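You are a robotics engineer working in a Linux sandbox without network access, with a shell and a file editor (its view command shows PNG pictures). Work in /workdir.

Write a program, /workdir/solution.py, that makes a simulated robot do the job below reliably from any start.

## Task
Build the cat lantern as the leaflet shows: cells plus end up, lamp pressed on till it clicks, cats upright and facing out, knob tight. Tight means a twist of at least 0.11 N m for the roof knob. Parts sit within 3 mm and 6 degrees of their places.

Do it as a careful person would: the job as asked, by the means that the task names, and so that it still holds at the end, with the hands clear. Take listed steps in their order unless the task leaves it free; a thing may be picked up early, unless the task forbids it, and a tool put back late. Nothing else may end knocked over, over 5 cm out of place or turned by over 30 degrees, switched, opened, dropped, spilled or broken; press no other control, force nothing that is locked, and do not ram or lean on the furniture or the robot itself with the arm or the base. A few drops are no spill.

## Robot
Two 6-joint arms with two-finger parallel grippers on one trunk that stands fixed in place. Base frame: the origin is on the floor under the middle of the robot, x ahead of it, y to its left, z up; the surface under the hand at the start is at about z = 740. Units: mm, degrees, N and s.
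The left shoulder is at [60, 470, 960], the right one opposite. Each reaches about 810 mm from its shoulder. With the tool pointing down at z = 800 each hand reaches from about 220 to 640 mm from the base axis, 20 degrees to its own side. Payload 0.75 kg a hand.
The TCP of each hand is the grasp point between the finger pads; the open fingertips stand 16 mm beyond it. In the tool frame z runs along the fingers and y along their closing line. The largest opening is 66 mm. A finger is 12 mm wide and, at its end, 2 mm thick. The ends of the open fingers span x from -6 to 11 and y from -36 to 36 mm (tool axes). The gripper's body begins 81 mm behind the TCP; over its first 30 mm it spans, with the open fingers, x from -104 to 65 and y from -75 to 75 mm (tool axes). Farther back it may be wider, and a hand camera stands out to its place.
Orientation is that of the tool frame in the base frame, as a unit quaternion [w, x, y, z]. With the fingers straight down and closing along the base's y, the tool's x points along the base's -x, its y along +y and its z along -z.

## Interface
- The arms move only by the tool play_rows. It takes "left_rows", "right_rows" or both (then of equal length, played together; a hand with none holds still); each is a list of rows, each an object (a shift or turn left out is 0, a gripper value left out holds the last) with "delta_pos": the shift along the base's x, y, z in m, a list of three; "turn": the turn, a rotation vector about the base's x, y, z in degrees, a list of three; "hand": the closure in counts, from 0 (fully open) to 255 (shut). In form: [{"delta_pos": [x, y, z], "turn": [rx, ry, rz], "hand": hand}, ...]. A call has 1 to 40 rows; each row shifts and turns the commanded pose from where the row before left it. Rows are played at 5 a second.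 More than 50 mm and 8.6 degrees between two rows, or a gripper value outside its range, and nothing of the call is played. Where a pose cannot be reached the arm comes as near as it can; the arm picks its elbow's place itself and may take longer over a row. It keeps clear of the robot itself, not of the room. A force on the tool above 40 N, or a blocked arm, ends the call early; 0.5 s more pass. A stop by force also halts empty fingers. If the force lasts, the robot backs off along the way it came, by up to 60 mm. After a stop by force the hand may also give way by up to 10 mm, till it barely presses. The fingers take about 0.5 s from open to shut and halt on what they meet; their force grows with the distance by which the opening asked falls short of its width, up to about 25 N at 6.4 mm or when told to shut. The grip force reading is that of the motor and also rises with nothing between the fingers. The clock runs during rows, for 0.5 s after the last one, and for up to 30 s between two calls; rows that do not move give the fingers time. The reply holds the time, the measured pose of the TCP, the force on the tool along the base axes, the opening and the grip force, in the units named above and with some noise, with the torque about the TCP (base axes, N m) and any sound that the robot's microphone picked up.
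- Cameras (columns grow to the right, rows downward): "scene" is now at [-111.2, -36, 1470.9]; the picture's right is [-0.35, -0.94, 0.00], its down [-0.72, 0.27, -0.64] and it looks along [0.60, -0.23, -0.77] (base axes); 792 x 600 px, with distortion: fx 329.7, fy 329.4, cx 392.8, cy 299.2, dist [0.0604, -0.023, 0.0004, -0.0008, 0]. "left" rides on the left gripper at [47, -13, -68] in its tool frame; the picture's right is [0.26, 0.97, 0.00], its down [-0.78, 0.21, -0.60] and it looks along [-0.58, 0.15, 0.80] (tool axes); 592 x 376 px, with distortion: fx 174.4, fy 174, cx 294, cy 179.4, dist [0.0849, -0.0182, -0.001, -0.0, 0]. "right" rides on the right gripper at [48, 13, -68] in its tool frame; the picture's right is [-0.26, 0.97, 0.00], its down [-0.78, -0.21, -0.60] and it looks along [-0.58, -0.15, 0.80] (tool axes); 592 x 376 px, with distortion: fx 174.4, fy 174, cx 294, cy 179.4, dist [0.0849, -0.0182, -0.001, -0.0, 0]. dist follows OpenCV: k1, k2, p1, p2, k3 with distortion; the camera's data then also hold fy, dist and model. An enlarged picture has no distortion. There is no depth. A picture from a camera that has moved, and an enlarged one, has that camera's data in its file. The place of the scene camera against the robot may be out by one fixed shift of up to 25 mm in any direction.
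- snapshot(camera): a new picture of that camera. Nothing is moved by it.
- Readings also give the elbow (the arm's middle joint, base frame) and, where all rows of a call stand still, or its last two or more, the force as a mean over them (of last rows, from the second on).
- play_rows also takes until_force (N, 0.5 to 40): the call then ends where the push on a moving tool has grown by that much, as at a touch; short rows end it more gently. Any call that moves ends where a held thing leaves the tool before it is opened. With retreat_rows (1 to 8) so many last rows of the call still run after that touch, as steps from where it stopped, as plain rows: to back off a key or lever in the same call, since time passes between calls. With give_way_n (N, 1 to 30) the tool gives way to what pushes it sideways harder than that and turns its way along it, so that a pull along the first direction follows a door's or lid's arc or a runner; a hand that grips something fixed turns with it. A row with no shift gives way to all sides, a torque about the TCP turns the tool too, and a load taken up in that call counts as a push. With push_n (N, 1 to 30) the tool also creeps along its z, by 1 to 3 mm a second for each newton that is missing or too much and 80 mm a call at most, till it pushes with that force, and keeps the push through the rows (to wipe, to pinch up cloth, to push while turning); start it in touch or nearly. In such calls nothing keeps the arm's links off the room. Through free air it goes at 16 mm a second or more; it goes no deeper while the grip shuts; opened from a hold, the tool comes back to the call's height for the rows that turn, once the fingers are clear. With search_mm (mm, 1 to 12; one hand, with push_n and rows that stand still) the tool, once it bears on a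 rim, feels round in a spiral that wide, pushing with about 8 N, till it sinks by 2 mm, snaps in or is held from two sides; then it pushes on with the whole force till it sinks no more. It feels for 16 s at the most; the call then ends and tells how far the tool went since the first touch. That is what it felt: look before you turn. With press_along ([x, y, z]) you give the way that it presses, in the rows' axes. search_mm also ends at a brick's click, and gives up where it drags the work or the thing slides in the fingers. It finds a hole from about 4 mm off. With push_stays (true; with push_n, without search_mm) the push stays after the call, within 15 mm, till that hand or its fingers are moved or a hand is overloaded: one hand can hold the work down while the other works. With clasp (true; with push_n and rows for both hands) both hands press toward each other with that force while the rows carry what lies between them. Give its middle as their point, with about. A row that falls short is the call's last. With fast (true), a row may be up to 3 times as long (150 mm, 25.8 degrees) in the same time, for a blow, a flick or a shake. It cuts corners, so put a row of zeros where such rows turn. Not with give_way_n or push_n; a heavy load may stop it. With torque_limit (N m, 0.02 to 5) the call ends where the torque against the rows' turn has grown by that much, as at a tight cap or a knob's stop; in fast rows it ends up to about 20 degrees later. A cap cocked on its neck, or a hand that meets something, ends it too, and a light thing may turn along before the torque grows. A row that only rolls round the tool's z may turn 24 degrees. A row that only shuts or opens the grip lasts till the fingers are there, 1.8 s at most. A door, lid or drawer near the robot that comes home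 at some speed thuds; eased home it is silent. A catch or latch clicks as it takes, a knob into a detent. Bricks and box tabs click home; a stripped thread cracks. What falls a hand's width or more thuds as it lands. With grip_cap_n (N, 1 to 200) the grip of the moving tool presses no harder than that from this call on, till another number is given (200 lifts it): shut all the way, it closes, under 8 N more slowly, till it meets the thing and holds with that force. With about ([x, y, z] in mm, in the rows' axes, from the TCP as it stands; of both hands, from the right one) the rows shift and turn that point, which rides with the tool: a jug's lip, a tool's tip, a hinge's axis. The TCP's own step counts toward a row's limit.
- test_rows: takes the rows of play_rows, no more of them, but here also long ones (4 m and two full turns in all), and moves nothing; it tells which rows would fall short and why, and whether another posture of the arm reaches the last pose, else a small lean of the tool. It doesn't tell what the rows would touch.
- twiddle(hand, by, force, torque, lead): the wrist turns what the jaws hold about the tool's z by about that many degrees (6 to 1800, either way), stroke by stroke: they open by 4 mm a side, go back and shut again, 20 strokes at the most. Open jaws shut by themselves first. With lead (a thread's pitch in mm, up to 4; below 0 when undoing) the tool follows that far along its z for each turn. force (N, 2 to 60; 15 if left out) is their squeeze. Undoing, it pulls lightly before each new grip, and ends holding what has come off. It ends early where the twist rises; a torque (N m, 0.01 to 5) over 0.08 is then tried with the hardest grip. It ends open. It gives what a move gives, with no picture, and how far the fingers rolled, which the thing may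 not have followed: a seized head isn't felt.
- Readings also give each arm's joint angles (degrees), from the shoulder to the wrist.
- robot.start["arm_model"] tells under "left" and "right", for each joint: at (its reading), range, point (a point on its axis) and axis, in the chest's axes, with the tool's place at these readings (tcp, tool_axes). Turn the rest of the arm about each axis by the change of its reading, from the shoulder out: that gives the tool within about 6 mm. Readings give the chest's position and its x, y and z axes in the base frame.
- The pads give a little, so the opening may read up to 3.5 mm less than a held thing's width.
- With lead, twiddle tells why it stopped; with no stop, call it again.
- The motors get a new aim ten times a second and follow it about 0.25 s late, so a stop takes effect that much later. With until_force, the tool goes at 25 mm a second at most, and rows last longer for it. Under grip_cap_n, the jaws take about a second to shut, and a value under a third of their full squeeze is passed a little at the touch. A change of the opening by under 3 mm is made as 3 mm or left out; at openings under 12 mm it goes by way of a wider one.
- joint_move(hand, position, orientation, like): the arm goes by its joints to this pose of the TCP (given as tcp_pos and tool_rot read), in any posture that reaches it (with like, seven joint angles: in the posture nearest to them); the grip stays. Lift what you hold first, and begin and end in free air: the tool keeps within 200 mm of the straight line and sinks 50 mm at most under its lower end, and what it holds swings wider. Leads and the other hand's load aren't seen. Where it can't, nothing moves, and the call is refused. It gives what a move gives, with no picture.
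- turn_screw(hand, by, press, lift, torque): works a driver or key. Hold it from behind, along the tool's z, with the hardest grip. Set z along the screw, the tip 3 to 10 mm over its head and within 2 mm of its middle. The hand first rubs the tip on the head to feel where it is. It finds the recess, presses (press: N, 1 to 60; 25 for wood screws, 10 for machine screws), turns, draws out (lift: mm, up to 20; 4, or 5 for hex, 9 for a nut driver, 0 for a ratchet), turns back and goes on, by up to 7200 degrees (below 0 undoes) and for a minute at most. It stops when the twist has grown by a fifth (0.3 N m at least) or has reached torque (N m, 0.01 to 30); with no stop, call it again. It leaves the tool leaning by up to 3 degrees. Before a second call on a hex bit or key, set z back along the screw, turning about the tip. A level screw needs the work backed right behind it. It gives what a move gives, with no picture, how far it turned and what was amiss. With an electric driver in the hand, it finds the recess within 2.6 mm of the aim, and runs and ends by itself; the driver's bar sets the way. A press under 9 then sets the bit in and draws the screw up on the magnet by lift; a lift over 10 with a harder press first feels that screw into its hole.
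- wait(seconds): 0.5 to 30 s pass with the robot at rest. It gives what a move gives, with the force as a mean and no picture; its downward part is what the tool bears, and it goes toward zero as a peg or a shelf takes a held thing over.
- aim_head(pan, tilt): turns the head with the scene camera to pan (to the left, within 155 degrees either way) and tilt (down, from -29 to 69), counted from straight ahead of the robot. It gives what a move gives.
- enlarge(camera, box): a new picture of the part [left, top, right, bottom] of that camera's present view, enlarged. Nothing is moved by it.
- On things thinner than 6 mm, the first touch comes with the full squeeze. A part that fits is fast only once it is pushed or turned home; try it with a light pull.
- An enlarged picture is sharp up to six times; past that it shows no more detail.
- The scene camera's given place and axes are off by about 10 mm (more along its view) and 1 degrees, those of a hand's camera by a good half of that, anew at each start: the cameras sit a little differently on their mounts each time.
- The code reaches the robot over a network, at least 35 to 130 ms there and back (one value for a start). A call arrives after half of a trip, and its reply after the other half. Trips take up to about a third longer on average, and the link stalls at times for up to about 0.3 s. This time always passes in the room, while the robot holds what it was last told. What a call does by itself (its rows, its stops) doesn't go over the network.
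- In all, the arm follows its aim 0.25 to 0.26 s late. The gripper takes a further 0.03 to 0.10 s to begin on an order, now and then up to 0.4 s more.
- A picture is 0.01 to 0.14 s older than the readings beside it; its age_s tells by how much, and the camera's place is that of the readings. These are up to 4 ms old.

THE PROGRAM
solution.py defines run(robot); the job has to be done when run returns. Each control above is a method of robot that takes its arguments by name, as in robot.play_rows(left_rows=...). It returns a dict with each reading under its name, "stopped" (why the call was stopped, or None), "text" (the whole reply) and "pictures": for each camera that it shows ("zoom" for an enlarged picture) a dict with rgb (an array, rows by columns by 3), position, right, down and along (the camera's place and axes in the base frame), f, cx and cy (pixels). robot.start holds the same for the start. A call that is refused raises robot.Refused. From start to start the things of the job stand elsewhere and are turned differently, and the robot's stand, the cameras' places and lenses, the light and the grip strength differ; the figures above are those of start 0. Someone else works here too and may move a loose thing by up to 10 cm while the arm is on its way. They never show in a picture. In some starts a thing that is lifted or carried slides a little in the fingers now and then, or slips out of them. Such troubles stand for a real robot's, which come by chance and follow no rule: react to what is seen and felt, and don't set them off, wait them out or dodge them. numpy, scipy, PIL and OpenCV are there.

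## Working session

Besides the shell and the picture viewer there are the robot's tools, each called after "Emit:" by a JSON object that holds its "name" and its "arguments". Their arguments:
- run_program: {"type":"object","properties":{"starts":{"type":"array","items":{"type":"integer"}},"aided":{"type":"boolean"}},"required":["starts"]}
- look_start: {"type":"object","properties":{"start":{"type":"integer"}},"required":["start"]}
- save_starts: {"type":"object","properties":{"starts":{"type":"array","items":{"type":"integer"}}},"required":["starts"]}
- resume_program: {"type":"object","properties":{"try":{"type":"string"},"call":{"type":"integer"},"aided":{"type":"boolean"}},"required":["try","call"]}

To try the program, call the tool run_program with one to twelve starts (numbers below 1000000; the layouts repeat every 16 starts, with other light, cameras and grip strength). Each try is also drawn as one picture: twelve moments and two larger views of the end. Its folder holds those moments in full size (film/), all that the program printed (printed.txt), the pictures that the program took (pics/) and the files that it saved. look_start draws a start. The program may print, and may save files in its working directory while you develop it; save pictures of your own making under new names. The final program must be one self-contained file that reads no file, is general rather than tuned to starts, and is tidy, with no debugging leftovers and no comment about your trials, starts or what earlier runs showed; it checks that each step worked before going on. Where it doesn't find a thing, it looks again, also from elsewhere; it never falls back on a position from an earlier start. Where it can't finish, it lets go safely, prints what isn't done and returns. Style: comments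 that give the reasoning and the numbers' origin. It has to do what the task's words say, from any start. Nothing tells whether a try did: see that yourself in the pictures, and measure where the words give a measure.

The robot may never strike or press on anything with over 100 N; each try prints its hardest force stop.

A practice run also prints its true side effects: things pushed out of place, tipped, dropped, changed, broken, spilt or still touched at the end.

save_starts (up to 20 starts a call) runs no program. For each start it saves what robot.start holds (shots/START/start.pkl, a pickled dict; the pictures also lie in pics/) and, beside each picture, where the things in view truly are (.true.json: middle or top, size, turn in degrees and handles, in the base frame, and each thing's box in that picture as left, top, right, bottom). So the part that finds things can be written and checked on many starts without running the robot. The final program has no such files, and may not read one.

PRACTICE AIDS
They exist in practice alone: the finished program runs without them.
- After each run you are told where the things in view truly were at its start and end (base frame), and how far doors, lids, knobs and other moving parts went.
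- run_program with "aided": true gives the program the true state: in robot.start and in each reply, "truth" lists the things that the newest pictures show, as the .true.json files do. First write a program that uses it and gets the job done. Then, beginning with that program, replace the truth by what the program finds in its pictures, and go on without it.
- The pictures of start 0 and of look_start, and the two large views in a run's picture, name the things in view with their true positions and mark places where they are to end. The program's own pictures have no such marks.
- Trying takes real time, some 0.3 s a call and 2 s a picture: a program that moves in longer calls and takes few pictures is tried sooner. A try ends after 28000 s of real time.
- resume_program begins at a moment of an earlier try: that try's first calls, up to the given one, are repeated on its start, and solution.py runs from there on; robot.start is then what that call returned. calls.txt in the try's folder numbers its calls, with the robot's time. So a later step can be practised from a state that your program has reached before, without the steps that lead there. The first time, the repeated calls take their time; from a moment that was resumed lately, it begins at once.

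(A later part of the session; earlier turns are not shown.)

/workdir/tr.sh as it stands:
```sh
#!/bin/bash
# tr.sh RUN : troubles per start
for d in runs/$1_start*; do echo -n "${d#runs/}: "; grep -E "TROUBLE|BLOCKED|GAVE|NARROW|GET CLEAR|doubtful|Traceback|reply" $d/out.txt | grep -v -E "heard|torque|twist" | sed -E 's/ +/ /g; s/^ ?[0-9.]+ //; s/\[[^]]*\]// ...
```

Emit:
{"name": "run_program", "arguments": {"starts": [160,161,162,163,164,165,166,167,168,169,170,171]}}

```text
start 160: the program ran to its end; ended at 1646 s after 994 calls; force stops 0; side effects: none; picture: runs/026_start160/film.png
truly, at the start (base frame, mm): alkaline cell middle [262.0, 258.0, 779.0], turned -111.0 degrees; alkaline cell middle [338.0, 227.0, 779.0], turned -43.0 degrees; alkaline cell middle [411.0, 197.0, 779.0], turned 80.0 degrees; lamp diffuser middle [298.0, -52.0, 763.0], turned -141.0 degrees; corner post middle [382.0, 92.0, 801.0], turned -90.0 degrees; corner post middle [382.0, 42.0, 801.0], turned -90.0 degrees; corner post middle [437.0, 92.0, 801.0], turned -90.0 degrees; corner post middle [437.0, 42.0, 801.0], turned -90.0 degrees; corner post middle [492.0, 92.0, 801.0], turned -90.0 degrees; corner post middle [492.0, 42.0, 801.0], turned -90.0 degrees; cat panel middle [383.0, 245.0, 789.0], turned -90.0 degrees; cat panel middle [383.0, 165.0, 789.0], turned -90.0 degrees; cat panel middle [438.0, 245.0, 789.0], turned -90.0 degrees; cat panel middle [438.0, 165.0, 789.0], turned -90.0 degrees; cat panel middle [493.0, 245.0, 789.0], turned -90.0 degrees; cat panel middle [493.0, 165.0, 789.0], turned -90.0 degrees
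truly, at the end (base frame, mm): alkaline cell middle [405.0, -80.0, 787.0], turned -136.0 degrees; alkaline cell middle [382.0, -67.0, 787.0], turned 47.0 degrees; corner post middle [436.0, -108.0, 808.0], turned -152.0 degrees; corner post middle [388.0, -134.0, 808.0], turned -92.0 degrees; corner post middle [437.0, -54.0, 808.0], turned -91.0 degrees; corner post middle [344.0, -51.0, 808.0], turned -92.0 degrees; corner post middle [391.0, -26.0, 808.0], turned -152.0 degrees; corner post middle [342.0, -105.0, 808.0], turned -152.0 degrees; cat panel middle [436.0, -82.0, 809.0], turned 88.0 degrees; cat panel middle [367.0, -39.0, 809.0], turned -152.0 degrees; cat panel middle [412.0, -121.0, 809.0], turned 28.0 degrees; cat panel middle [343.0, -78.0, 809.0], turned -92.0 degrees; cat panel middle [414.0, -40.0, 809.0], turned 148.0 degrees; cat panel middle [365.0, -120.0, 809.0], turned -32.0 degrees; top frame middle [390.0, -80.0, 850.0], turned -92.0 degrees; lantern roof middle [390.0, -80.0, 875.0], turned 87.0 degrees
The lantern is built.
1646.0 #994 END real 4174 cpu 369

start 161: the program ran to its end; ended at 1951 s after 1115 calls; force stops 0; side effects: none; picture: runs/026_start161/film.png
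truly, at the start (base frame, mm): alkaline cell middle [358.0, 266.0, 747.0], turned 180.0 degrees; alkaline cell middle [434.0, 150.0, 779.0], turned 111.0 degrees; alkaline cell middle [458.0, 84.0, 779.0], turned 178.0 degrees; lamp diffuser middle [449.0, 289.0, 749.0], turned -128.0 degrees; corner post middle [482.0, 42.0, 801.0], turned -90.0 degrees; corner post middle [482.0, -8.0, 801.0], turned -90.0 degrees; corner post middle [537.0, 42.0, 801.0], turned -90.0 degrees; corner post middle [537.0, -8.0, 801.0], turned -90.0 degrees; corner post middle [592.0, 42.0, 801.0], turned -90.0 degrees; corner post middle [592.0, -8.0, 801.0], turned -90.0 degrees; cat panel middle [483.0, 195.0, 789.0], turned -90.0 degrees; cat panel middle [483.0, 115.0, 789.0], turned -90.0 degrees; cat panel middle [538.0, 195.0, 789.0], turned -90.0 degrees; cat panel middle [538.0, 115.0, 789.0], turned -90.0 degrees; cat panel middle [593.0, 195.0, 789.0], turned -90.0 degrees; cat panel middle [593.0, 115.0, 789.0], turned -90.0 degrees
truly, at the end (base frame, mm): alkaline cell middle [482.0, -143.0, 787.0], turned -45.0 degrees; alkaline cell middle [483.0, -116.0, 787.0], turned 139.0 degrees; alkaline cell middle [506.0, -130.0, 787.0], turned 99.0 degrees; lamp diffuser middle [490.0, -130.0, 831.0], turned -130.0 degrees; corner post middle [536.0, -159.0, 808.0], turned -32.0 degrees; corner post middle [492.0, -76.0, 808.0], turned -152.0 degrees; corner post middle [488.0, -184.0, 808.0], turned -92.0 degrees; corner post middle [444.0, -102.0, 808.0], turned -92.0 degrees; corner post middle [442.0, -156.0, 808.0], turned -152.0 degrees; cat panel middle [537.0, -132.0, 809.0], turned 88.0 degrees; cat panel middle [514.0, -90.0, 809.0], turned 148.0 degrees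; cat panel middle [467.0, -89.0, 809.0], turned -153.0 degrees; cat panel middle [511.0, -172.0, 809.0], turned 27.0 degrees; cat panel middle [465.0, -170.0, 809.0], turned -32.0 degrees; cat panel middle [443.0, -129.0, 809.0], turned -92.0 degrees; top frame middle [490.0, -130.0, 850.0], turned -92.0 degrees
The lantern is built.
1950.5 #1115 END real 4325 cpu 480

start 162: the program ran to its end; ended at 1962 s after 1226 calls; force stops 0; side effects: none; picture: runs/026_start162/film.png
truly, at the start (base frame, mm): alkaline cell middle [396.0, 316.0, 747.0], turned 1.0 degrees; alkaline cell middle [441.0, 223.0, 779.0], turned 26.0 degrees; alkaline cell middle [430.0, 144.0, 779.0], turned -179.0 degrees; lamp diffuser middle [434.0, 64.0, 763.0], turned 21.0 degrees; corner post middle [482.0, 92.0, 801.0], turned -90.0 degrees; corner post middle [482.0, 42.0, 801.0], turned -90.0 degrees; corner post middle [537.0, 92.0, 801.0], turned -90.0 degrees; corner post middle [537.0, 42.0, 801.0], turned -90.0 degrees; corner post middle [592.0, 92.0, 801.0], turned -90.0 degrees; corner post middle [592.0, 42.0, 801.0], turned -90.0 degrees; cat panel middle [483.0, 245.0, 789.0], turned -90.0 degrees; cat panel middle [483.0, 165.0, 789.0], turned -90.0 degrees; cat panel middle [538.0, 245.0, 789.0], turned -90.0 degrees; cat panel middle [538.0, 165.0, 789.0], turned -90.0 degrees; cat panel middle [593.0, 245.0, 789.0], turned -90.0 degrees; cat panel middle [593.0, 165.0, 789.0], turned -90.0 degrees
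truly, at the end (base frame, mm): alkaline cell middle [483.0, -93.0, 787.0], turned 54.0 degrees; alkaline cell middle [484.0, -66.0, 787.0], turned 43.0 degrees; alkaline cell middle [506.0, -81.0, 787.0], turned 93.0 degrees; lamp diffuser middle [490.0, -80.0, 831.0], turned 19.0 degrees; corner post middle [489.0, -134.0, 808.0], turned -93.0 degrees; corner post middle [537.0, -109.0, 808.0], turned -153.0 degrees; corner post middle [493.0, -26.0, 808.0], turned -153.0 degrees; corner post middle [538.0, -55.0, 808.0], turned -93.0 degrees; corner post middle [445.0, -51.0, 808.0], turned -93.0 degrees; corner post middle [443.0, -105.0, 808.0], turned -153.0 degrees; cat panel middle [516.0, -41.0, 809.0], turned 147.0 degrees; cat panel middle [537.0, -82.0, 809.0], turned 87.0 degrees; cat panel middle [512.0, -122.0, 809.0], turned 27.0 degrees; cat panel middle [444.0, -78.0, 809.0], turned -93.0 degrees; cat panel middle [469.0, -39.0, 809.0], turned -153.0 degrees; cat panel middle [465.0, -120.0, 809.0], turned -33.0 degrees
The lantern is built.
1961.9 #1226 END real 4532 cpu 388

start 163: the program ran to its end; ended at 1679 s after 1051 calls; force stops 0; side effects: none; picture: runs/026_start163/film.png
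truly, at the start (base frame, mm): alkaline cell middle [278.0, 332.0, 747.0], turned -92.0 degrees; alkaline cell middle [335.0, 314.0, 779.0], turned 32.0 degrees; alkaline cell middle [403.0, 240.0, 779.0], turned -88.0 degrees; lamp diffuser middle [246.0, -121.0, 753.0], turned 85.0 degrees; corner post middle [432.0, 142.0, 801.0], turned -90.0 degrees; corner post middle [432.0, 92.0, 801.0], turned -90.0 degrees; corner post middle [487.0, 142.0, 801.0], turned -90.0 degrees; corner post middle [487.0, 92.0, 801.0], turned -90.0 degrees; corner post middle [542.0, 142.0, 801.0], turned -90.0 degrees; corner post middle [542.0, 92.0, 801.0], turned -90.0 degrees; cat panel middle [433.0, 295.0, 789.0], turned -90.0 degrees; cat panel middle [433.0, 215.0, 789.0], turned -90.0 degrees; cat panel middle [488.0, 295.0, 789.0], turned -90.0 degrees; cat panel middle [488.0, 215.0, 789.0], turned -90.0 degrees; cat panel middle [543.0, 295.0, 789.0], turned -90.0 degrees; cat panel middle [543.0, 215.0, 789.0], turned -90.0 degrees
truly, at the end (base frame, mm): alkaline cell middle [432.0, -43.0, 787.0], turned 109.0 degrees; alkaline cell middle [455.0, -31.0, 787.0], turned -87.0 degrees; alkaline cell middle [432.0, -17.0, 787.0], turned -101.0 degrees; corner post middle [394.0, -1.0, 808.0], turned -92.0 degrees; corner post middle [486.0, -59.0, 808.0], turned -152.0 degrees; corner post middle [441.0, 24.0, 808.0], turned -152.0 degrees; corner post middle [392.0, -56.0, 808.0], turned -152.0 degrees; corner post middle [438.0, -84.0, 808.0], turned -92.0 degrees; cat panel middle [486.0, -32.0, 809.0], turned 87.0 degrees; cat panel middle [418.0, 11.0, 809.0], turned -153.0 degrees; cat panel middle [461.0, -72.0, 809.0], turned 27.0 degrees; cat panel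 middle [465.0, 9.0, 809.0], turned 147.0 degrees; cat panel middle [414.0, -70.0, 809.0], turned -33.0 degrees; cat panel middle [393.0, -29.0, 809.0], turned -93.0 degrees; top frame middle [439.0, -30.0, 850.0], turned -92.0 degrees; lantern roof middle [439.0, -30.0, 875.0], turned -93.0 degrees
The lantern is built.
1679.1 #1051 END real 4266 cpu 411

start 164: the program ran to its end; ended at 1936 s after 1158 calls; force stops 0; side effects: none; picture: runs/026_start164/film.png
truly, at the start (base frame, mm): alkaline cell middle [430.0, 225.0, 779.0], turned -180.0 degrees; alkaline cell middle [378.0, 110.0, 779.0], turned 32.0 degrees; lamp diffuser middle [389.0, 190.0, 763.0], turned -104.0 degrees; corner post middle [482.0, 92.0, 801.0], turned -90.0 degrees; corner post middle [482.0, 42.0, 801.0], turned -90.0 degrees; corner post middle [537.0, 92.0, 801.0], turned -90.0 degrees; corner post middle [537.0, 42.0, 801.0], turned -90.0 degrees; corner post middle [592.0, 92.0, 801.0], turned -90.0 degrees; corner post middle [592.0, 42.0, 801.0], turned -90.0 degrees; cat panel middle [483.0, 245.0, 789.0], turned -90.0 degrees; cat panel middle [483.0, 165.0, 789.0], turned -90.0 degrees; cat panel middle [538.0, 245.0, 789.0], turned -90.0 degrees; cat panel middle [538.0, 165.0, 789.0], turned -90.0 degrees; cat panel middle [593.0, 245.0, 789.0], turned -90.0 degrees; cat panel middle [593.0, 165.0, 789.0], turned -90.0 degrees; top frame middle [556.0, -250.0, 767.0], turned -90.0 degrees
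truly, at the end (base frame, mm): alkaline cell middle [505.0, -81.0, 787.0], turned 82.0 degrees; alkaline cell middle [482.0, -93.0, 787.0], turned 16.0 degrees; lamp diffuser middle [490.0, -80.0, 831.0], turned -91.0 degrees; corner post middle [488.0, -134.0, 808.0], turned -92.0 degrees; corner post middle [536.0, -109.0, 808.0], turned -152.0 degrees; corner post middle [491.0, -26.0, 808.0], turned -152.0 degrees; corner post middle [444.0, -52.0, 808.0], turned -92.0 degrees; corner post middle [442.0, -106.0, 808.0], turned -152.0 degrees; cat panel middle [514.0, -40.0, 809.0], turned 147.0 degrees; cat panel middle [536.0, -82.0, 809.0], turned 87.0 degrees; cat panel middle [511.0, -122.0, 809.0], turned 27.0 degrees; cat panel middle [443.0, -79.0, 809.0], turned -92.0 degrees; cat panel middle [467.0, -39.0, 809.0], turned -152.0 degrees; cat panel middle [465.0, -120.0, 809.0], turned -33.0 degrees; top frame middle [489.0, -80.0, 850.0], turned -152.0 degrees; lantern roof middle [489.0, -80.0, 875.0], turned 26.0 degrees
The lantern is built.
1935.7 #1158 END real 4520 cpu 398

start 165: the program ran to its end; ended at 1545 s after 980 calls; force stops 0; side effects: none; picture: runs/026_start165/film.png
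truly, at the start (base frame, mm): alkaline cell middle [247.0, 170.0, 765.0], turned 5.0 degrees; alkaline cell middle [337.0, 119.0, 779.0], turned 29.0 degrees; alkaline cell middle [267.0, -149.0, 779.0], turned -145.0 degrees; lamp diffuser middle [345.0, -324.0, 763.0], turned 51.0 degrees; corner post middle [382.0, -8.0, 801.0], turned -90.0 degrees; corner post middle [382.0, -58.0, 801.0], turned -90.0 degrees; corner post middle [437.0, -8.0, 801.0], turned -90.0 degrees; corner post middle [437.0, -58.0, 801.0], turned -90.0 degrees; corner post middle [492.0, -8.0, 801.0], turned -90.0 degrees; corner post middle [492.0, -58.0, 801.0], turned -90.0 degrees; cat panel middle [383.0, 145.0, 789.0], turned -90.0 degrees; cat panel middle [383.0, 65.0, 789.0], turned -90.0 degrees; cat panel middle [438.0, 145.0, 789.0], turned -90.0 degrees; cat panel middle [438.0, 65.0, 789.0], turned -90.0 degrees; cat panel middle [493.0, 145.0, 789.0], turned -90.0 degrees; cat panel middle [493.0, 65.0, 789.0], turned -90.0 degrees
truly, at the end (base frame, mm): alkaline cell middle [382.0, -166.0, 787.0], turned 49.0 degrees; alkaline cell middle [405.0, -180.0, 787.0], turned 108.0 degrees; corner post middle [435.0, -208.0, 808.0], turned -151.0 degrees; corner post middle [391.0, -126.0, 808.0], turned -153.0 degrees; corner post middle [387.0, -234.0, 808.0], turned -92.0 degrees; corner post middle [342.0, -205.0, 808.0], turned -153.0 degrees; corner post middle [343.0, -151.0, 808.0], turned -93.0 degrees; cat panel middle [364.0, -219.0, 809.0], turned -33.0 degrees; cat panel middle [436.0, -181.0, 809.0], turned 87.0 degrees; cat panel middle [342.0, -178.0, 809.0], turned -93.0 degrees; cat panel middle [414.0, -140.0, 809.0], turned 147.0 degrees; cat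 panel middle [411.0, -221.0, 809.0], turned 27.0 degrees; cat panel middle [367.0, -138.0, 809.0], turned -153.0 degrees; top frame middle [389.0, -180.0, 850.0], turned -152.0 degrees; lantern roof middle [389.0, -180.0, 875.0], turned -94.0 degrees; lamp puck middle [389.0, -180.0, 822.0], turned 5.0 degrees
The lantern is built.
1545.0 #980 END real 3888 cpu 362

start 166: the program ran to its end; ended at 1794 s after 1149 calls; force stops 0; side effects: none; picture: runs/026_start166/film.png
truly, at the start (base frame, mm): alkaline cell middle [376.0, 249.0, 765.0], turned -58.0 degrees; alkaline cell middle [448.0, 193.0, 779.0], turned 143.0 degrees; alkaline cell middle [381.0, 134.0, 779.0], turned -95.0 degrees; lamp diffuser middle [393.0, -78.0, 763.0], turned 24.0 degrees; corner post middle [482.0, 42.0, 801.0], turned -90.0 degrees; corner post middle [482.0, -8.0, 801.0], turned -90.0 degrees; corner post middle [537.0, 42.0, 801.0], turned -90.0 degrees; corner post middle [537.0, -8.0, 801.0], turned -90.0 degrees; corner post middle [592.0, 42.0, 801.0], turned -90.0 degrees; corner post middle [592.0, -8.0, 801.0], turned -90.0 degrees; cat panel middle [483.0, 195.0, 789.0], turned -90.0 degrees; cat panel middle [483.0, 115.0, 789.0], turned -90.0 degrees; cat panel middle [538.0, 195.0, 789.0], turned -90.0 degrees; cat panel middle [538.0, 115.0, 789.0], turned -90.0 degrees; cat panel middle [593.0, 195.0, 789.0], turned -90.0 degrees; cat panel middle [593.0, 115.0, 789.0], turned -90.0 degrees
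truly, at the end (base frame, mm): alkaline cell middle [505.0, -130.0, 787.0], turned -151.0 degrees; alkaline cell middle [481.0, -116.0, 787.0], turned 148.0 degrees; alkaline cell middle [481.0, -143.0, 787.0], turned -115.0 degrees; lamp diffuser middle [489.0, -129.0, 831.0], turned 8.0 degrees; corner post middle [488.0, -184.0, 808.0], turned -91.0 degrees; corner post middle [491.0, -76.0, 808.0], turned -152.0 degrees; corner post middle [535.0, -158.0, 808.0], turned -152.0 degrees; corner post middle [443.0, -101.0, 808.0], turned -92.0 degrees; corner post middle [441.0, -155.0, 808.0], turned -152.0 degrees; cat panel middle [536.0, -131.0, 809.0], turned 88.0 degrees; cat panel middle [514.0, -90.0, 809.0], turned 148.0 degrees; cat panel middle [467.0, -88.0, 809.0], turned -152.0 degrees; cat panel middle [512.0, -171.0, 809.0], turned 28.0 degrees; cat panel middle [464.0, -169.0, 809.0], turned -32.0 degrees; cat panel middle [442.0, -128.0, 809.0], turned -92.0 degrees; top frame middle [489.0, -129.0, 850.0], turned -92.0 degrees
The lantern is built.
1793.9 #1149 END real 4219 cpu 390

start 167: the program ran to its end; ended at 1615 s after 1033 calls; force stops 0; side effects: none; picture: runs/026_start167/film.png
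truly, at the start (base frame, mm): alkaline cell middle [325.0, 148.0, 765.0], turned 14.0 degrees; alkaline cell middle [398.0, 53.0, 779.0], turned 69.0 degrees; alkaline cell middle [279.0, -60.0, 747.0], turned 87.0 degrees; lamp diffuser middle [348.0, -216.0, 763.0], turned 142.0 degrees; corner post middle [432.0, -58.0, 801.0], turned -90.0 degrees; corner post middle [432.0, -108.0, 801.0], turned -90.0 degrees; corner post middle [487.0, -58.0, 801.0], turned -90.0 degrees; corner post middle [487.0, -108.0, 801.0], turned -90.0 degrees; corner post middle [542.0, -58.0, 801.0], turned -90.0 degrees; corner post middle [542.0, -108.0, 801.0], turned -90.0 degrees; cat panel middle [433.0, 95.0, 789.0], turned -90.0 degrees; cat panel middle [433.0, 15.0, 789.0], turned -90.0 degrees; cat panel middle [488.0, 95.0, 789.0], turned -90.0 degrees; cat panel middle [488.0, 15.0, 789.0], turned -90.0 degrees; cat panel middle [543.0, 95.0, 789.0], turned -90.0 degrees; cat panel middle [543.0, 15.0, 789.0], turned -90.0 degrees
truly, at the end (base frame, mm): alkaline cell middle [455.0, -231.0, 787.0], turned 106.0 degrees; alkaline cell middle [432.0, -216.0, 787.0], turned -53.0 degrees; alkaline cell middle [432.0, -243.0, 787.0], turned 169.0 degrees; lamp diffuser middle [439.0, -230.0, 831.0], turned 129.0 degrees; corner post middle [441.0, -176.0, 808.0], turned -153.0 degrees; corner post middle [392.0, -256.0, 808.0], turned -152.0 degrees; corner post middle [394.0, -201.0, 808.0], turned -92.0 degrees; corner post middle [486.0, -259.0, 808.0], turned -152.0 degrees; corner post middle [438.0, -284.0, 808.0], turned -92.0 degrees; cat panel middle [393.0, -228.0, 809.0], turned -93.0 degrees; cat panel middle [486.0, -232.0, 809.0], turned 87.0 degrees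; cat panel middle [418.0, -189.0, 809.0], turned -153.0 degrees; cat panel middle [464.0, -190.0, 809.0], turned 147.0 degrees; cat panel middle [461.0, -272.0, 809.0], turned 27.0 degrees; cat panel middle [415.0, -270.0, 809.0], turned -33.0 degrees; top frame middle [439.0, -230.0, 850.0], turned -92.0 degrees
The lantern is built.
1615.1 #1033 END real 4109 cpu 399

start 168: the program ran to its end; ended at 4103 s after 1592 calls; force stops 0; side effects: none; picture: runs/026_start168/film.png
truly, at the start (base frame, mm): alkaline cell middle [399.0, 318.0, 747.0], turned 3.0 degrees; alkaline cell middle [373.0, 234.0, 779.0], turned -48.0 degrees; alkaline cell middle [279.0, -63.0, 747.0], turned -91.0 degrees; lamp diffuser middle [348.0, -275.0, 763.0], turned -78.0 degrees; corner post middle [432.0, 92.0, 801.0], turned -90.0 degrees; corner post middle [432.0, 42.0, 801.0], turned -90.0 degrees; corner post middle [487.0, 92.0, 801.0], turned -90.0 degrees; corner post middle [487.0, 42.0, 801.0], turned -90.0 degrees; corner post middle [542.0, 92.0, 801.0], turned -90.0 degrees; corner post middle [542.0, 42.0, 801.0], turned -90.0 degrees; cat panel middle [433.0, 245.0, 789.0], turned -90.0 degrees; cat panel middle [433.0, 165.0, 789.0], turned -90.0 degrees; cat panel middle [488.0, 245.0, 789.0], turned -90.0 degrees; cat panel middle [488.0, 165.0, 789.0], turned -90.0 degrees; cat panel middle [543.0, 245.0, 789.0], turned -90.0 degrees; cat panel middle [543.0, 165.0, 789.0], turned -90.0 degrees
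truly, at the end (base frame, mm): alkaline cell middle [476.0, -21.0, 792.0], turned 14.0 degrees; alkaline cell middle [452.0, -10.0, 793.0], turned -3.0 degrees; alkaline cell middle [455.0, -36.0, 795.0], turned 13.0 degrees; lamp diffuser middle [463.0, -19.0, 837.0], turned -23.0 degrees; corner post middle [467.0, -74.0, 818.0], turned -83.0 degrees; corner post middle [506.0, 10.0, 809.0], turned -85.0 degrees; corner post middle [413.0, 3.0, 814.0], turned -85.0 degrees; corner post middle [511.0, -43.0, 813.0], turned -146.0 degrees; corner post middle [418.0, -51.0, 819.0], turned -145.0 degrees; corner post middle [457.0, 33.0, 809.0], turned -145.0 degrees; cat panel middle [482.0, 22.0, 811.0], turned 155.0 degrees; cat panel middle [507.0, -147.0, 755.0], turned -16.0 degrees; cat panel middle [362.0, -71.0, 755.0], turned 8.0 degrees; cat panel middle [498.0, -141.0, 758.0], turned -18.0 degrees; cat panel middle [535.0, -156.0, 759.0], turned -20.0 degrees; cat panel middle [529.0, -150.0, 763.0], turned -5.0 degrees
Stopped: a panel is nowhere to be seen.  Not done: panel, panel, panel, panel, panel, top frame, roof, knob, tightening the knob
4103.1 #1592 END real 8168 cpu 3534

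start 169: the program ran to its end; ended at 1569 s after 962 calls; force stops 0; side effects: none; picture: runs/026_start169/film.png
truly, at the start (base frame, mm): alkaline cell middle [343.0, 109.0, 779.0], turned 10.0 degrees; alkaline cell middle [318.0, 55.0, 779.0], turned -168.0 degrees; alkaline cell middle [228.0, -45.0, 747.0], turned -94.0 degrees; lamp diffuser middle [342.0, -53.0, 763.0], turned 144.0 degrees; corner post middle [382.0, -8.0, 801.0], turned -90.0 degrees; corner post middle [382.0, -58.0, 801.0], turned -90.0 degrees; corner post middle [437.0, -8.0, 801.0], turned -90.0 degrees; corner post middle [437.0, -58.0, 801.0], turned -90.0 degrees; corner post middle [492.0, -8.0, 801.0], turned -90.0 degrees; corner post middle [492.0, -58.0, 801.0], turned -90.0 degrees; cat panel middle [383.0, 145.0, 789.0], turned -90.0 degrees; cat panel middle [383.0, 65.0, 789.0], turned -90.0 degrees; cat panel middle [438.0, 145.0, 789.0], turned -90.0 degrees; cat panel middle [438.0, 65.0, 789.0], turned -90.0 degrees; cat panel middle [493.0, 145.0, 789.0], turned -90.0 degrees; cat panel middle [493.0, 65.0, 789.0], turned -90.0 degrees
truly, at the end (base frame, mm): alkaline cell middle [383.0, -166.0, 787.0], turned -96.0 degrees; alkaline cell middle [405.0, -180.0, 787.0], turned 129.0 degrees; lamp diffuser middle [389.0, -181.0, 831.0], turned 179.0 degrees; corner post middle [436.0, -209.0, 808.0], turned -152.0 degrees; corner post middle [342.0, -206.0, 808.0], turned -152.0 degrees; corner post middle [437.0, -155.0, 808.0], turned -92.0 degrees; corner post middle [344.0, -152.0, 808.0], turned -93.0 degrees; corner post middle [392.0, -126.0, 808.0], turned -152.0 degrees; corner post middle [388.0, -234.0, 808.0],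 turned -93.0 degrees; cat panel middle [365.0, -220.0, 809.0], turned -33.0 degrees; cat panel middle [368.0, -139.0, 809.0], turned -153.0 degrees; cat panel middle [343.0, -179.0, 809.0], turned -93.0 degrees; cat panel middle [436.0, -182.0, 809.0], turned 88.0 degrees; cat panel middle [411.0, -222.0, 809.0], turned 27.0 degrees; cat panel middle [415.0, -141.0, 809.0], turned 147.0 degrees; top frame middle [390.0, -181.0, 850.0], turned -92.0 degrees
The lantern is built.
1569.3 #962 END real 4006 cpu 369

start 170: the program ran to its end; ended at 1605 s after 995 calls; force stops 0; side effects: none; picture: runs/026_start170/film.png
truly, at the start (base frame, mm): alkaline cell middle [349.0, 317.0, 779.0], turned -146.0 degrees; alkaline cell middle [284.0, 209.0, 779.0], turned -177.0 degrees; alkaline cell middle [287.0, 61.0, 779.0], turned 7.0 degrees; lamp diffuser middle [265.0, -49.0, 763.0], turned -47.0 degrees; corner post middle [382.0, 142.0, 801.0], turned -90.0 degrees; corner post middle [382.0, 92.0, 801.0], turned -90.0 degrees; corner post middle [437.0, 142.0, 801.0], turned -90.0 degrees; corner post middle [437.0, 92.0, 801.0], turned -90.0 degrees; corner post middle [492.0, 142.0, 801.0], turned -90.0 degrees; corner post middle [492.0, 92.0, 801.0], turned -90.0 degrees; cat panel middle [383.0, 295.0, 789.0], turned -90.0 degrees; cat panel middle [383.0, 215.0, 789.0], turned -90.0 degrees; cat panel middle [438.0, 295.0, 789.0], turned -90.0 degrees; cat panel middle [438.0, 215.0, 789.0], turned -90.0 degrees; cat panel middle [493.0, 295.0, 789.0], turned -90.0 degrees; cat panel middle [493.0, 215.0, 789.0], turned -90.0 degrees
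truly, at the end (base frame, mm): alkaline cell middle [383.0, -16.0, 787.0], turned -180.0 degrees; alkaline cell middle [405.0, -30.0, 787.0], turned 75.0 degrees; alkaline cell middle [382.0, -43.0, 787.0], turned 3.0 degrees; corner post middle [344.0, -1.0, 808.0], turned -92.0 degrees; corner post middle [438.0, -4.0, 808.0], turned -92.0 degrees; corner post middle [392.0, 24.0, 808.0], turned -153.0 degrees; corner post middle [388.0, -84.0, 808.0], turned -92.0 degrees; corner post middle [342.0, -55.0, 808.0], turned -152.0 degrees; corner post middle [436.0, -58.0, 808.0], turned -152.0 degrees; cat panel middle [412.0, -71.0, 809.0], turned 27.0 degrees; cat panel middle [368.0, 12.0, 809.0], turned -152.0 degrees; cat panel middle [415.0, 10.0, 809.0], turned 147.0 degrees; cat panel middle [343.0, -28.0, 809.0], turned -93.0 degrees; cat panel middle [437.0, -32.0, 809.0], turned 87.0 degrees; cat panel middle [365.0, -69.0, 809.0], turned -33.0 degrees; top frame middle [390.0, -30.0, 850.0], turned -92.0 degrees
The lantern is built.
1604.8 #995 END real 4067 cpu 370

start 171: the program ran to its end; ended at 2175 s after 1407 calls; force stops 0; side effects: none; picture: runs/026_start171/film.png
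truly, at the start (base frame, mm): alkaline cell middle [574.0, 190.0, 779.0], turned -7.0 degrees; alkaline cell middle [573.0, 131.0, 779.0], turned 160.0 degrees; alkaline cell middle [278.0, 48.0, 747.0], turned -93.0 degrees; lamp diffuser middle [337.0, -38.0, 763.0], turned -153.0 degrees; corner post middle [432.0, 42.0, 801.0], turned -90.0 degrees; corner post middle [432.0, -8.0, 801.0], turned -90.0 degrees; corner post middle [487.0, 42.0, 801.0], turned -90.0 degrees; corner post middle [487.0, -8.0, 801.0], turned -90.0 degrees; corner post middle [542.0, 42.0, 801.0], turned -90.0 degrees; corner post middle [542.0, -8.0, 801.0], turned -90.0 degrees; cat panel middle [433.0, 195.0, 789.0], turned -90.0 degrees; cat panel middle [433.0, 115.0, 789.0], turned -90.0 degrees; cat panel middle [488.0, 195.0, 789.0], turned -90.0 degrees; cat panel middle [488.0, 115.0, 789.0], turned -90.0 degrees; cat panel middle [543.0, 195.0, 789.0], turned -90.0 degrees; cat panel middle [543.0, 115.0, 789.0], turned -90.0 degrees
truly, at the end (base frame, mm): alkaline cell middle [433.0, -117.0, 787.0], turned -12.0 degrees; alkaline cell middle [456.0, -131.0, 787.0], turned 40.0 degrees; alkaline cell middle [432.0, -143.0, 787.0], turned -71.0 degrees; lamp diffuser middle [441.0, -130.0, 831.0], turned -170.0 degrees; corner post middle [442.0, -76.0, 808.0], turned -152.0 degrees; corner post middle [486.0, -159.0, 808.0], turned -152.0 degrees; corner post middle [393.0, -155.0, 808.0], turned -152.0 degrees; corner post middle [488.0, -105.0, 808.0], turned -92.0 degrees; corner post middle [394.0, -101.0, 808.0], turned -92.0 degrees; corner post middle [438.0, -184.0, 808.0], turned -92.0 degrees; cat panel middle [487.0, -132.0, 809.0], turned 87.0 degrees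; cat panel middle [465.0, -90.0, 809.0], turned 147.0 degrees; cat panel middle [462.0, -172.0, 809.0], turned 27.0 degrees; cat panel middle [393.0, -128.0, 809.0], turned -93.0 degrees; cat panel middle [418.0, -89.0, 809.0], turned -153.0 degrees; cat panel middle [415.0, -169.0, 809.0], turned -33.0 degrees
The lantern is built.
2175.2 #1407 END real 5276 cpu 523
```

```bash
cd /workdir && ./tr.sh 026; cat lg.sh; grep -n -E "TROUBLE|BLOCKED|GAVE|SEATED|CHOSE|board|found" runs/026_start168/out.txt | cut -c1-150 | head -120
```

```text
026_start160: #60 travel left 3  NARROW | #677 TROUBLE the panel does not sit right | 
026_start161: #53 doubtful cell 0.54  90.27 | #55 doubtful knob 0.54  16.45 | 
026_start162: #944 TROUBLE knob e(f'the fingers did not get hold of the {part.kind.name}') | 
026_start163: #53 doubtful diffuser 0.53  89.21 | 
026_start164: #53 doubtful cell 0.49  0.09 | #55 doubtful knob 0.39  67.58 | #71 travel left 3  NARROW | 
026_start165: #295 BLOCKED post | #700 reply play_rows stopped in row 8 (right hand): the held thing left the tool; the comm | #700 TROUBLE the right arm met something on its way | #728 TROUBLE the fingers did not get hold of the top frame | #740 reply play_rows stopped in row 7 (right hand): the held thing left the tool; the comm | #740 TROUBLE the right arm met something on its way | 
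026_start166: #588 TROUBLE the panel does not sit right | #588 GET CLEAR left 0.54 | 
026_start167: #53 doubtful knob 0.55  57.84 | #521 BLOCKED panel | #536 BLOCKED panel | #546 BLOCKED panel | #556 BLOCKED panel | #566 BLOCKED panel | #576 BLOCKED panel | #578 TROUBLE the panel does not go into its seat | 
026_start168: #51 doubtful cell 0.53  87.89 | #605 TROUBLE the panel is not where it was | #639 reply play_rows stopped in row 11 (right hand): the held thing left the tool; the com | #639 TROUBLE the right arm met something on its way | #770 TROUBLE the panel is not where it was | #873 TROUBLE the panel is not where it was | #888 doubtful panel 0.38  90.52 | #890 doubtful panel 0.31  18.48 | #892 doubtful panel 0.28  88.24 | #894 doubtful panel 0.26  1.25 | #912 doubtful panel 0.38  90.72 | #915 doubtful panel 0.29  146.30 | #917 doubtful panel 0.26  93.86 | #920 doubtful panel 0.26  79.50 | #954 doubtful panel 0.44  165.53 | #957 doubtful panel 0.44  90.82 | #959 doubtful panel 0.37  94.57 | #961 doubtful panel 0.33  88.37 | #1015 TROUBLE no hand can bring the panel to its place | #1081 TROUBLE the panel is not where it was | #1096 doubtful panel 0.39  89.64 | #1098 doubtful panel 0.26  85.57 | #110
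026_start169: #754 TROUBLE the roof is not where it was | 
026_start170: #224 TROUBLE the fingers did not get hold of the diffuser | #229 TROUBLE the diffuser is not where it was | #583 BLOCKED panel | #593 BLOCKED panel | #643 BLOCKED panel | 
026_start171: #53 doubtful cell 0.55  88.76 | #377 BLOCKED post | #562 BLOCKED panel | #572 BLOCKED panel | #582 BLOCKED panel | #592 BLOCKED panel | #602 BLOCKED panel | #612 BLOCKED panel | #619 TROUBLE the panel does not go into its seat | #632 BLOCKED panel | #642 BLOCKED panel | #652 BLOCKED panel | #667 BLOCKED panel | #677 BLOCKED panel | #687 BLOCKED panel | #689 TROUBLE the panel does not go into its seat | #702 BLOCKED panel | #712 BLOCKED panel | #722 BLOCKED panel | #732 BLOCKED panel | #742 BLOCKED panel | #752 BLOCKED panel | #759 TROUBLE the panel does not go into its seat | #808 BLOCKED panel | #823 BLOCKED panel | #838 BLOCKED panel | 
#!/bin/bash
# lg.sh RUN [from to] : compact log
grep -v -E "  tool |travel|reached|  cal |surprise|  board " runs/$1*/out.txt | awk -v a=${2:-0} -v b=${3:-99999} '{n=substr($2,2)+0; if(n>=a&&n<=b)print}' | sed -E 's/ +/ /g; s/\[ /[/g' | cut -c1-170
46: 120.8 #51 found diffuser 0.76 [ -91.86 -194.82    8.62] 0.49
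47: 120.8 #51 found lamp 0.74 [-100.04  212.82   10.52] 0.31
48: 120.8 #51 found roof 0.70 [ -99.84 -385.62   26.44] 15.75
49: 120.8 #51 found cell 0.69 [-67.07 313.78  25.08] 0.09
50: 120.8 #51 found knob 0.62 [ -84.13 -259.53   13.58] 0.39
51: 120.8 #51 found cell 0.59 [-40.88 397.49  -6.86] 90.33
56: 160.4 #54 found cell 0.54 [-160.48   17.3    -6.78] 89.12
58: 160.4 #54 CHOSE cell [-67.07 313.78  25.08] left tilt 30.00 [ 0.  0. 41.]
82: 212.2 #86   board 0.78 [-0.32  0.07 -0.   -0.   -0.    0.03]
85: 212.2 #89 SEATED cell [-0.05 -0.27 -0.37  0.1  -0.04 -0.01]
87: 212.2 #89 CHOSE cell [-40.88 397.49  -6.86] left tilt 90.00 [ 0.  0. 25.]
121: 284.2 #137   board 0.78 [-0.37 -0.3   0.    0.   -0.   -0.04]
124: 284.2 #140 SEATED cell [ 0.01 -0.05  0.33 -0.26  0.36  0.02]
126: 284.2 #140 CHOSE cell [-160.48   17.3    -6.78] left tilt 90.00 [ 0.  0. 25.]
165: 369.8 #193   board 0.80 [-0.31 -0.25  0.    0.   -0.   -0.03]
168: 369.8 #196 SEATED cell [ 0.29 -0.38 -0.41 -0.26 -0.34  0.02]
170: 369.8 #196 CHOSE lamp [-100.04  212.82   10.52] right tilt 30.00 [-0.   -0.   16.88]
192: 405.0 #226   board 0.78 [-0.37 -0.08 -0.   -0.   -0.   -0.04]
195: 405.0 #229 SEATED lamp [-0.03 -0.09  1.19  0.01 -0.08 -0.09]
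203: 424.1 #241   board 0.77 [-0.42 -0.18 -0.    0.   -0.   -0.04]
206: 424.1 #244 SEATED lamp [ 0.11  0.02 -0.25  0.18 -0.01  0.15]
208: 424.1 #244 CHOSE diffuser [ -91.86 -194.82    8.62] right tilt 7.00 [0. 0. 9.]
229: 457.7 #273   board 0.77 [-0.43 -0.34  0.    0.   -0.   -0.03]
232: 457.7 #276 SEATED diffuser [ 0.15 -0.48  0.11  0.48  0.09 -0.6 ]
234: 457.7 #276 CHOSE post [102.2  122.1   46.45] left tilt 30.00 [ 0.  0. 74.]
257: 515.8 #307   board 0.80 [-0.37  0.02 -0.   -0.   -0.    0.04]
260: 515.8 #310 SEATED post [-0.2  -0.2   0.09 -0.01  0.1   0.51]
262: 515.8 #310 CHOSE post [ -7.8  122.1   46.45] right tilt 30.00 [-0.  0. 74.]
287: 570.5 #343   board 0.78 [-0.29  0.11 -0.   -0.   -0.   -0.04]
290: 570.5 #346 SEATED post [ 0.32 -0.19  0.25  0.13 -0.06  0.2 ]
292: 570.5 #346 CHOSE post [ 47.2  122.1   46.45] right tilt 30.00 [ 0. -0. 74.]
313: 617.0 #375   board 0.77 [-0.39  0.   -0.   -0.   -0.   -0.03]
316: 617.0 #378 SEATED post [ 0.   -0.14  0.93  0.05  0.34  0.03]
318: 617.0 #378 CHOSE post [ 47.2  172.1   46.45] left tilt 30.00 [ 0.  0. 74.]
341: 668.0 #408   board 0.80 [-0.26 -0.06  0.    0.   -0.    0.02]
344: 668.0 #411 SEATED post [-0.01  0.24  0.18  0.26 -0.17 -0.2 ]
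346: 668.0 #411 CHOSE post [ -7.8  172.1   46.45] right tilt 30.00 [-0. -0. 50.]
374: 728.0 #447   board 0.79 [-0.27 -0.16  0.    0.   -0.   -0.01]
377: 728.0 #450 SEATED post [-0.19  0.2   0.06  0.13  0.06  0.32]
379: 728.0 #450 CHOSE post [102.2  172.1   46.45] left tilt 30.00 [ 0.  0. 74.]
402: 775.9 #479   board 0.82 [-0.41  0.08 -0.   -0.   -0.    0.01]
405: 775.9 #482 SEATED post [-0.07  0.77  0.03  0.62  0.2  -1.26]
407: 775.9 #482 CHOSE panel [ -6.39 325.    35.47] left tilt 37.00 [ 0.  0. 61.]
439: 836.8 #523 SEATED panel [-0.06 -0.03  0.42  0.04  0.5  -0.19]
441: 836.8 #523 CHOSE panel [ 48.61 325.    35.47] left tilt 22.00 [ 0.  0. 61.]
457: 871.3 #541   board 0.66 [ 0.08 -4.28 -0.   -0.   -0.   -0.05]
504: 956.6 #605 TROUBLE the panel is not where it was
513: 985.9 #620 found panel 0.66 [ 75.48 -70.84   2.7 ] 89.93
514: 985.9 #620 CHOSE panel [ 75.48 -70.84   2.7 ] right tilt 120.00 [-6.88  0.   35.2 ]
518:1022.6 #625   board 0.68 [-0.25 -0.35  0.    0.   -0.   -0.  ]
522:1025.3 #630   board 0.69 [-0.26 -0.34  0.    0.   -0.   -0.  ]
531:1043.6 #639 TROUBLE the right arm met something on its way
533:1051.3 #643   board 0.68 [-0.23 -0.33  0.    0.   -0.   -0.  ]
539:1066.0 #654 found panel 0.73 [-78.74   6.     3.29] 90.75
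540:1066.0 #654 CHOSE panel [ -6.39 245.    35.47] left tilt 22.00 [ 0.  0. 61.]
556:1130.1 #676   board 0.63 [-0.78 -0.3   0.    0.   -0.   -0.05]
592:1194.7 #726   board 0.69 [ 0.37 -0.    0.    0.   -0.    0.07]
606:1223.3 #745   board 0.70 [ 0.5  -0.01  0.    0.   -0.    0.06]
611:1226.8 #750   board 0.71 [ 0.49 -0.01  0.    0.   -0.    0.06]
617:1231.9 #756   board 0.71 [ 0.49 -0.01  0.    0.   -0.    0.06]
625:1246.3 #766   board 0.71 [ 0.49  0.    0.    0.   -0.    0.06]
627:1246.3 #768   board 0.71 [ 0.49  0.01  0.    0.   -0.    0.06]
630:1246.3 #770 TROUBLE the panel is not where it was
632:1256.4 #774   board 0.71 [ 0.5  -0.01  0.    0.   -0.    0.06]
638:1275.5 #785 found panel 0.68 [ 66.44 -72.16  10.13] 104.26
639:1275.5 #785 CHOSE panel [ 48.61 245.    35.47] left tilt 7.00 [ 0.  0. 61.]
654:1342.8 #807   board 0.62 [-0.53 -0.3   0.    0.   -0.   -0.04]
658:1346.8 #812   board 0.62 [-0.52 -0.32  0.    0.   -0.   -0.04]
673:1375.2 #832   board 0.63 [-0.47 -0.34  0.    0.   -0.   -0.01]
677:1379.1 #837   board 0.63 [-0.48 -0.34  0.    0.   -0.   -0.01]
701:1425.9 #869   board 0.69 [-0.21 -0.36  0.    0.   -0.    0.04]
703:1425.9 #871   board 0.69 [-0.21 -0.37  0.    0.   -0.    0.04]
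706:1425.9 #873 TROUBLE the panel is not where it was
708:1436.8 #877   board 0.70 [-0.15 -0.33 -0.    0.   -0.    0.02]
801:1818.0 #963 found panel 0.54 [ 44.5  -63.87  20.11] 90.68
802:1818.0 #963 CHOSE panel [103.61 325.    35.47] left tilt 7.00 [ 0.  0. 61.]
815:1876.8 #980   board 0.66 [-0.2  -0.24 -0.    0.   -0.   -0.01]
840:1935.8 #1015 TROUBLE no hand can bring the panel to its place
887:2026.0 #1079   board 0.67 [-0.11 -0.28 -0.    0.   -0.    0.01]
890:2026.0 #1081 TROUBLE the panel is not where it was
1025:2637.0 #1211 found panel 0.53 [-84.95   6.61  11.13] 86.32
1026:2637.0 #1211 CHOSE panel [103.61 245.    35.47] left tilt 15.00 [ 0.  0. 61.]
1043:2690.6 #1233   board 0.69 [-0.14 -0.27  0.    0.   -0.   -0.02]
1062:2739.3 #1262   board 0.63 [-0.42 -0.27  0.    0.   -0.   -0.04]
1100:2799.3 #1311   board 0.70 [-0.04 -0.32 -0.    0.   -0.    0.01]
1104:2799.3 #1315 TROUBLE the panel is not where it was
1201:3195.1 #1405 found panel 0.45 [-132.4   -26.72   16.29] 91.47
1202:3195.1 #1405 CHOSE panel [-132.4   -26.72   16.29] left tilt 45.00 [  0. -12.  62.]
1206:3238.0 #1410   board 0.68 [-0.28  0.11 -0.    0.   -0.    0.05]
1209:3238.0 #1412 TROUBLE the panel is not where it was
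1401:4066.1 #1591 GAVE UP a panel is nowhere to be seen
```

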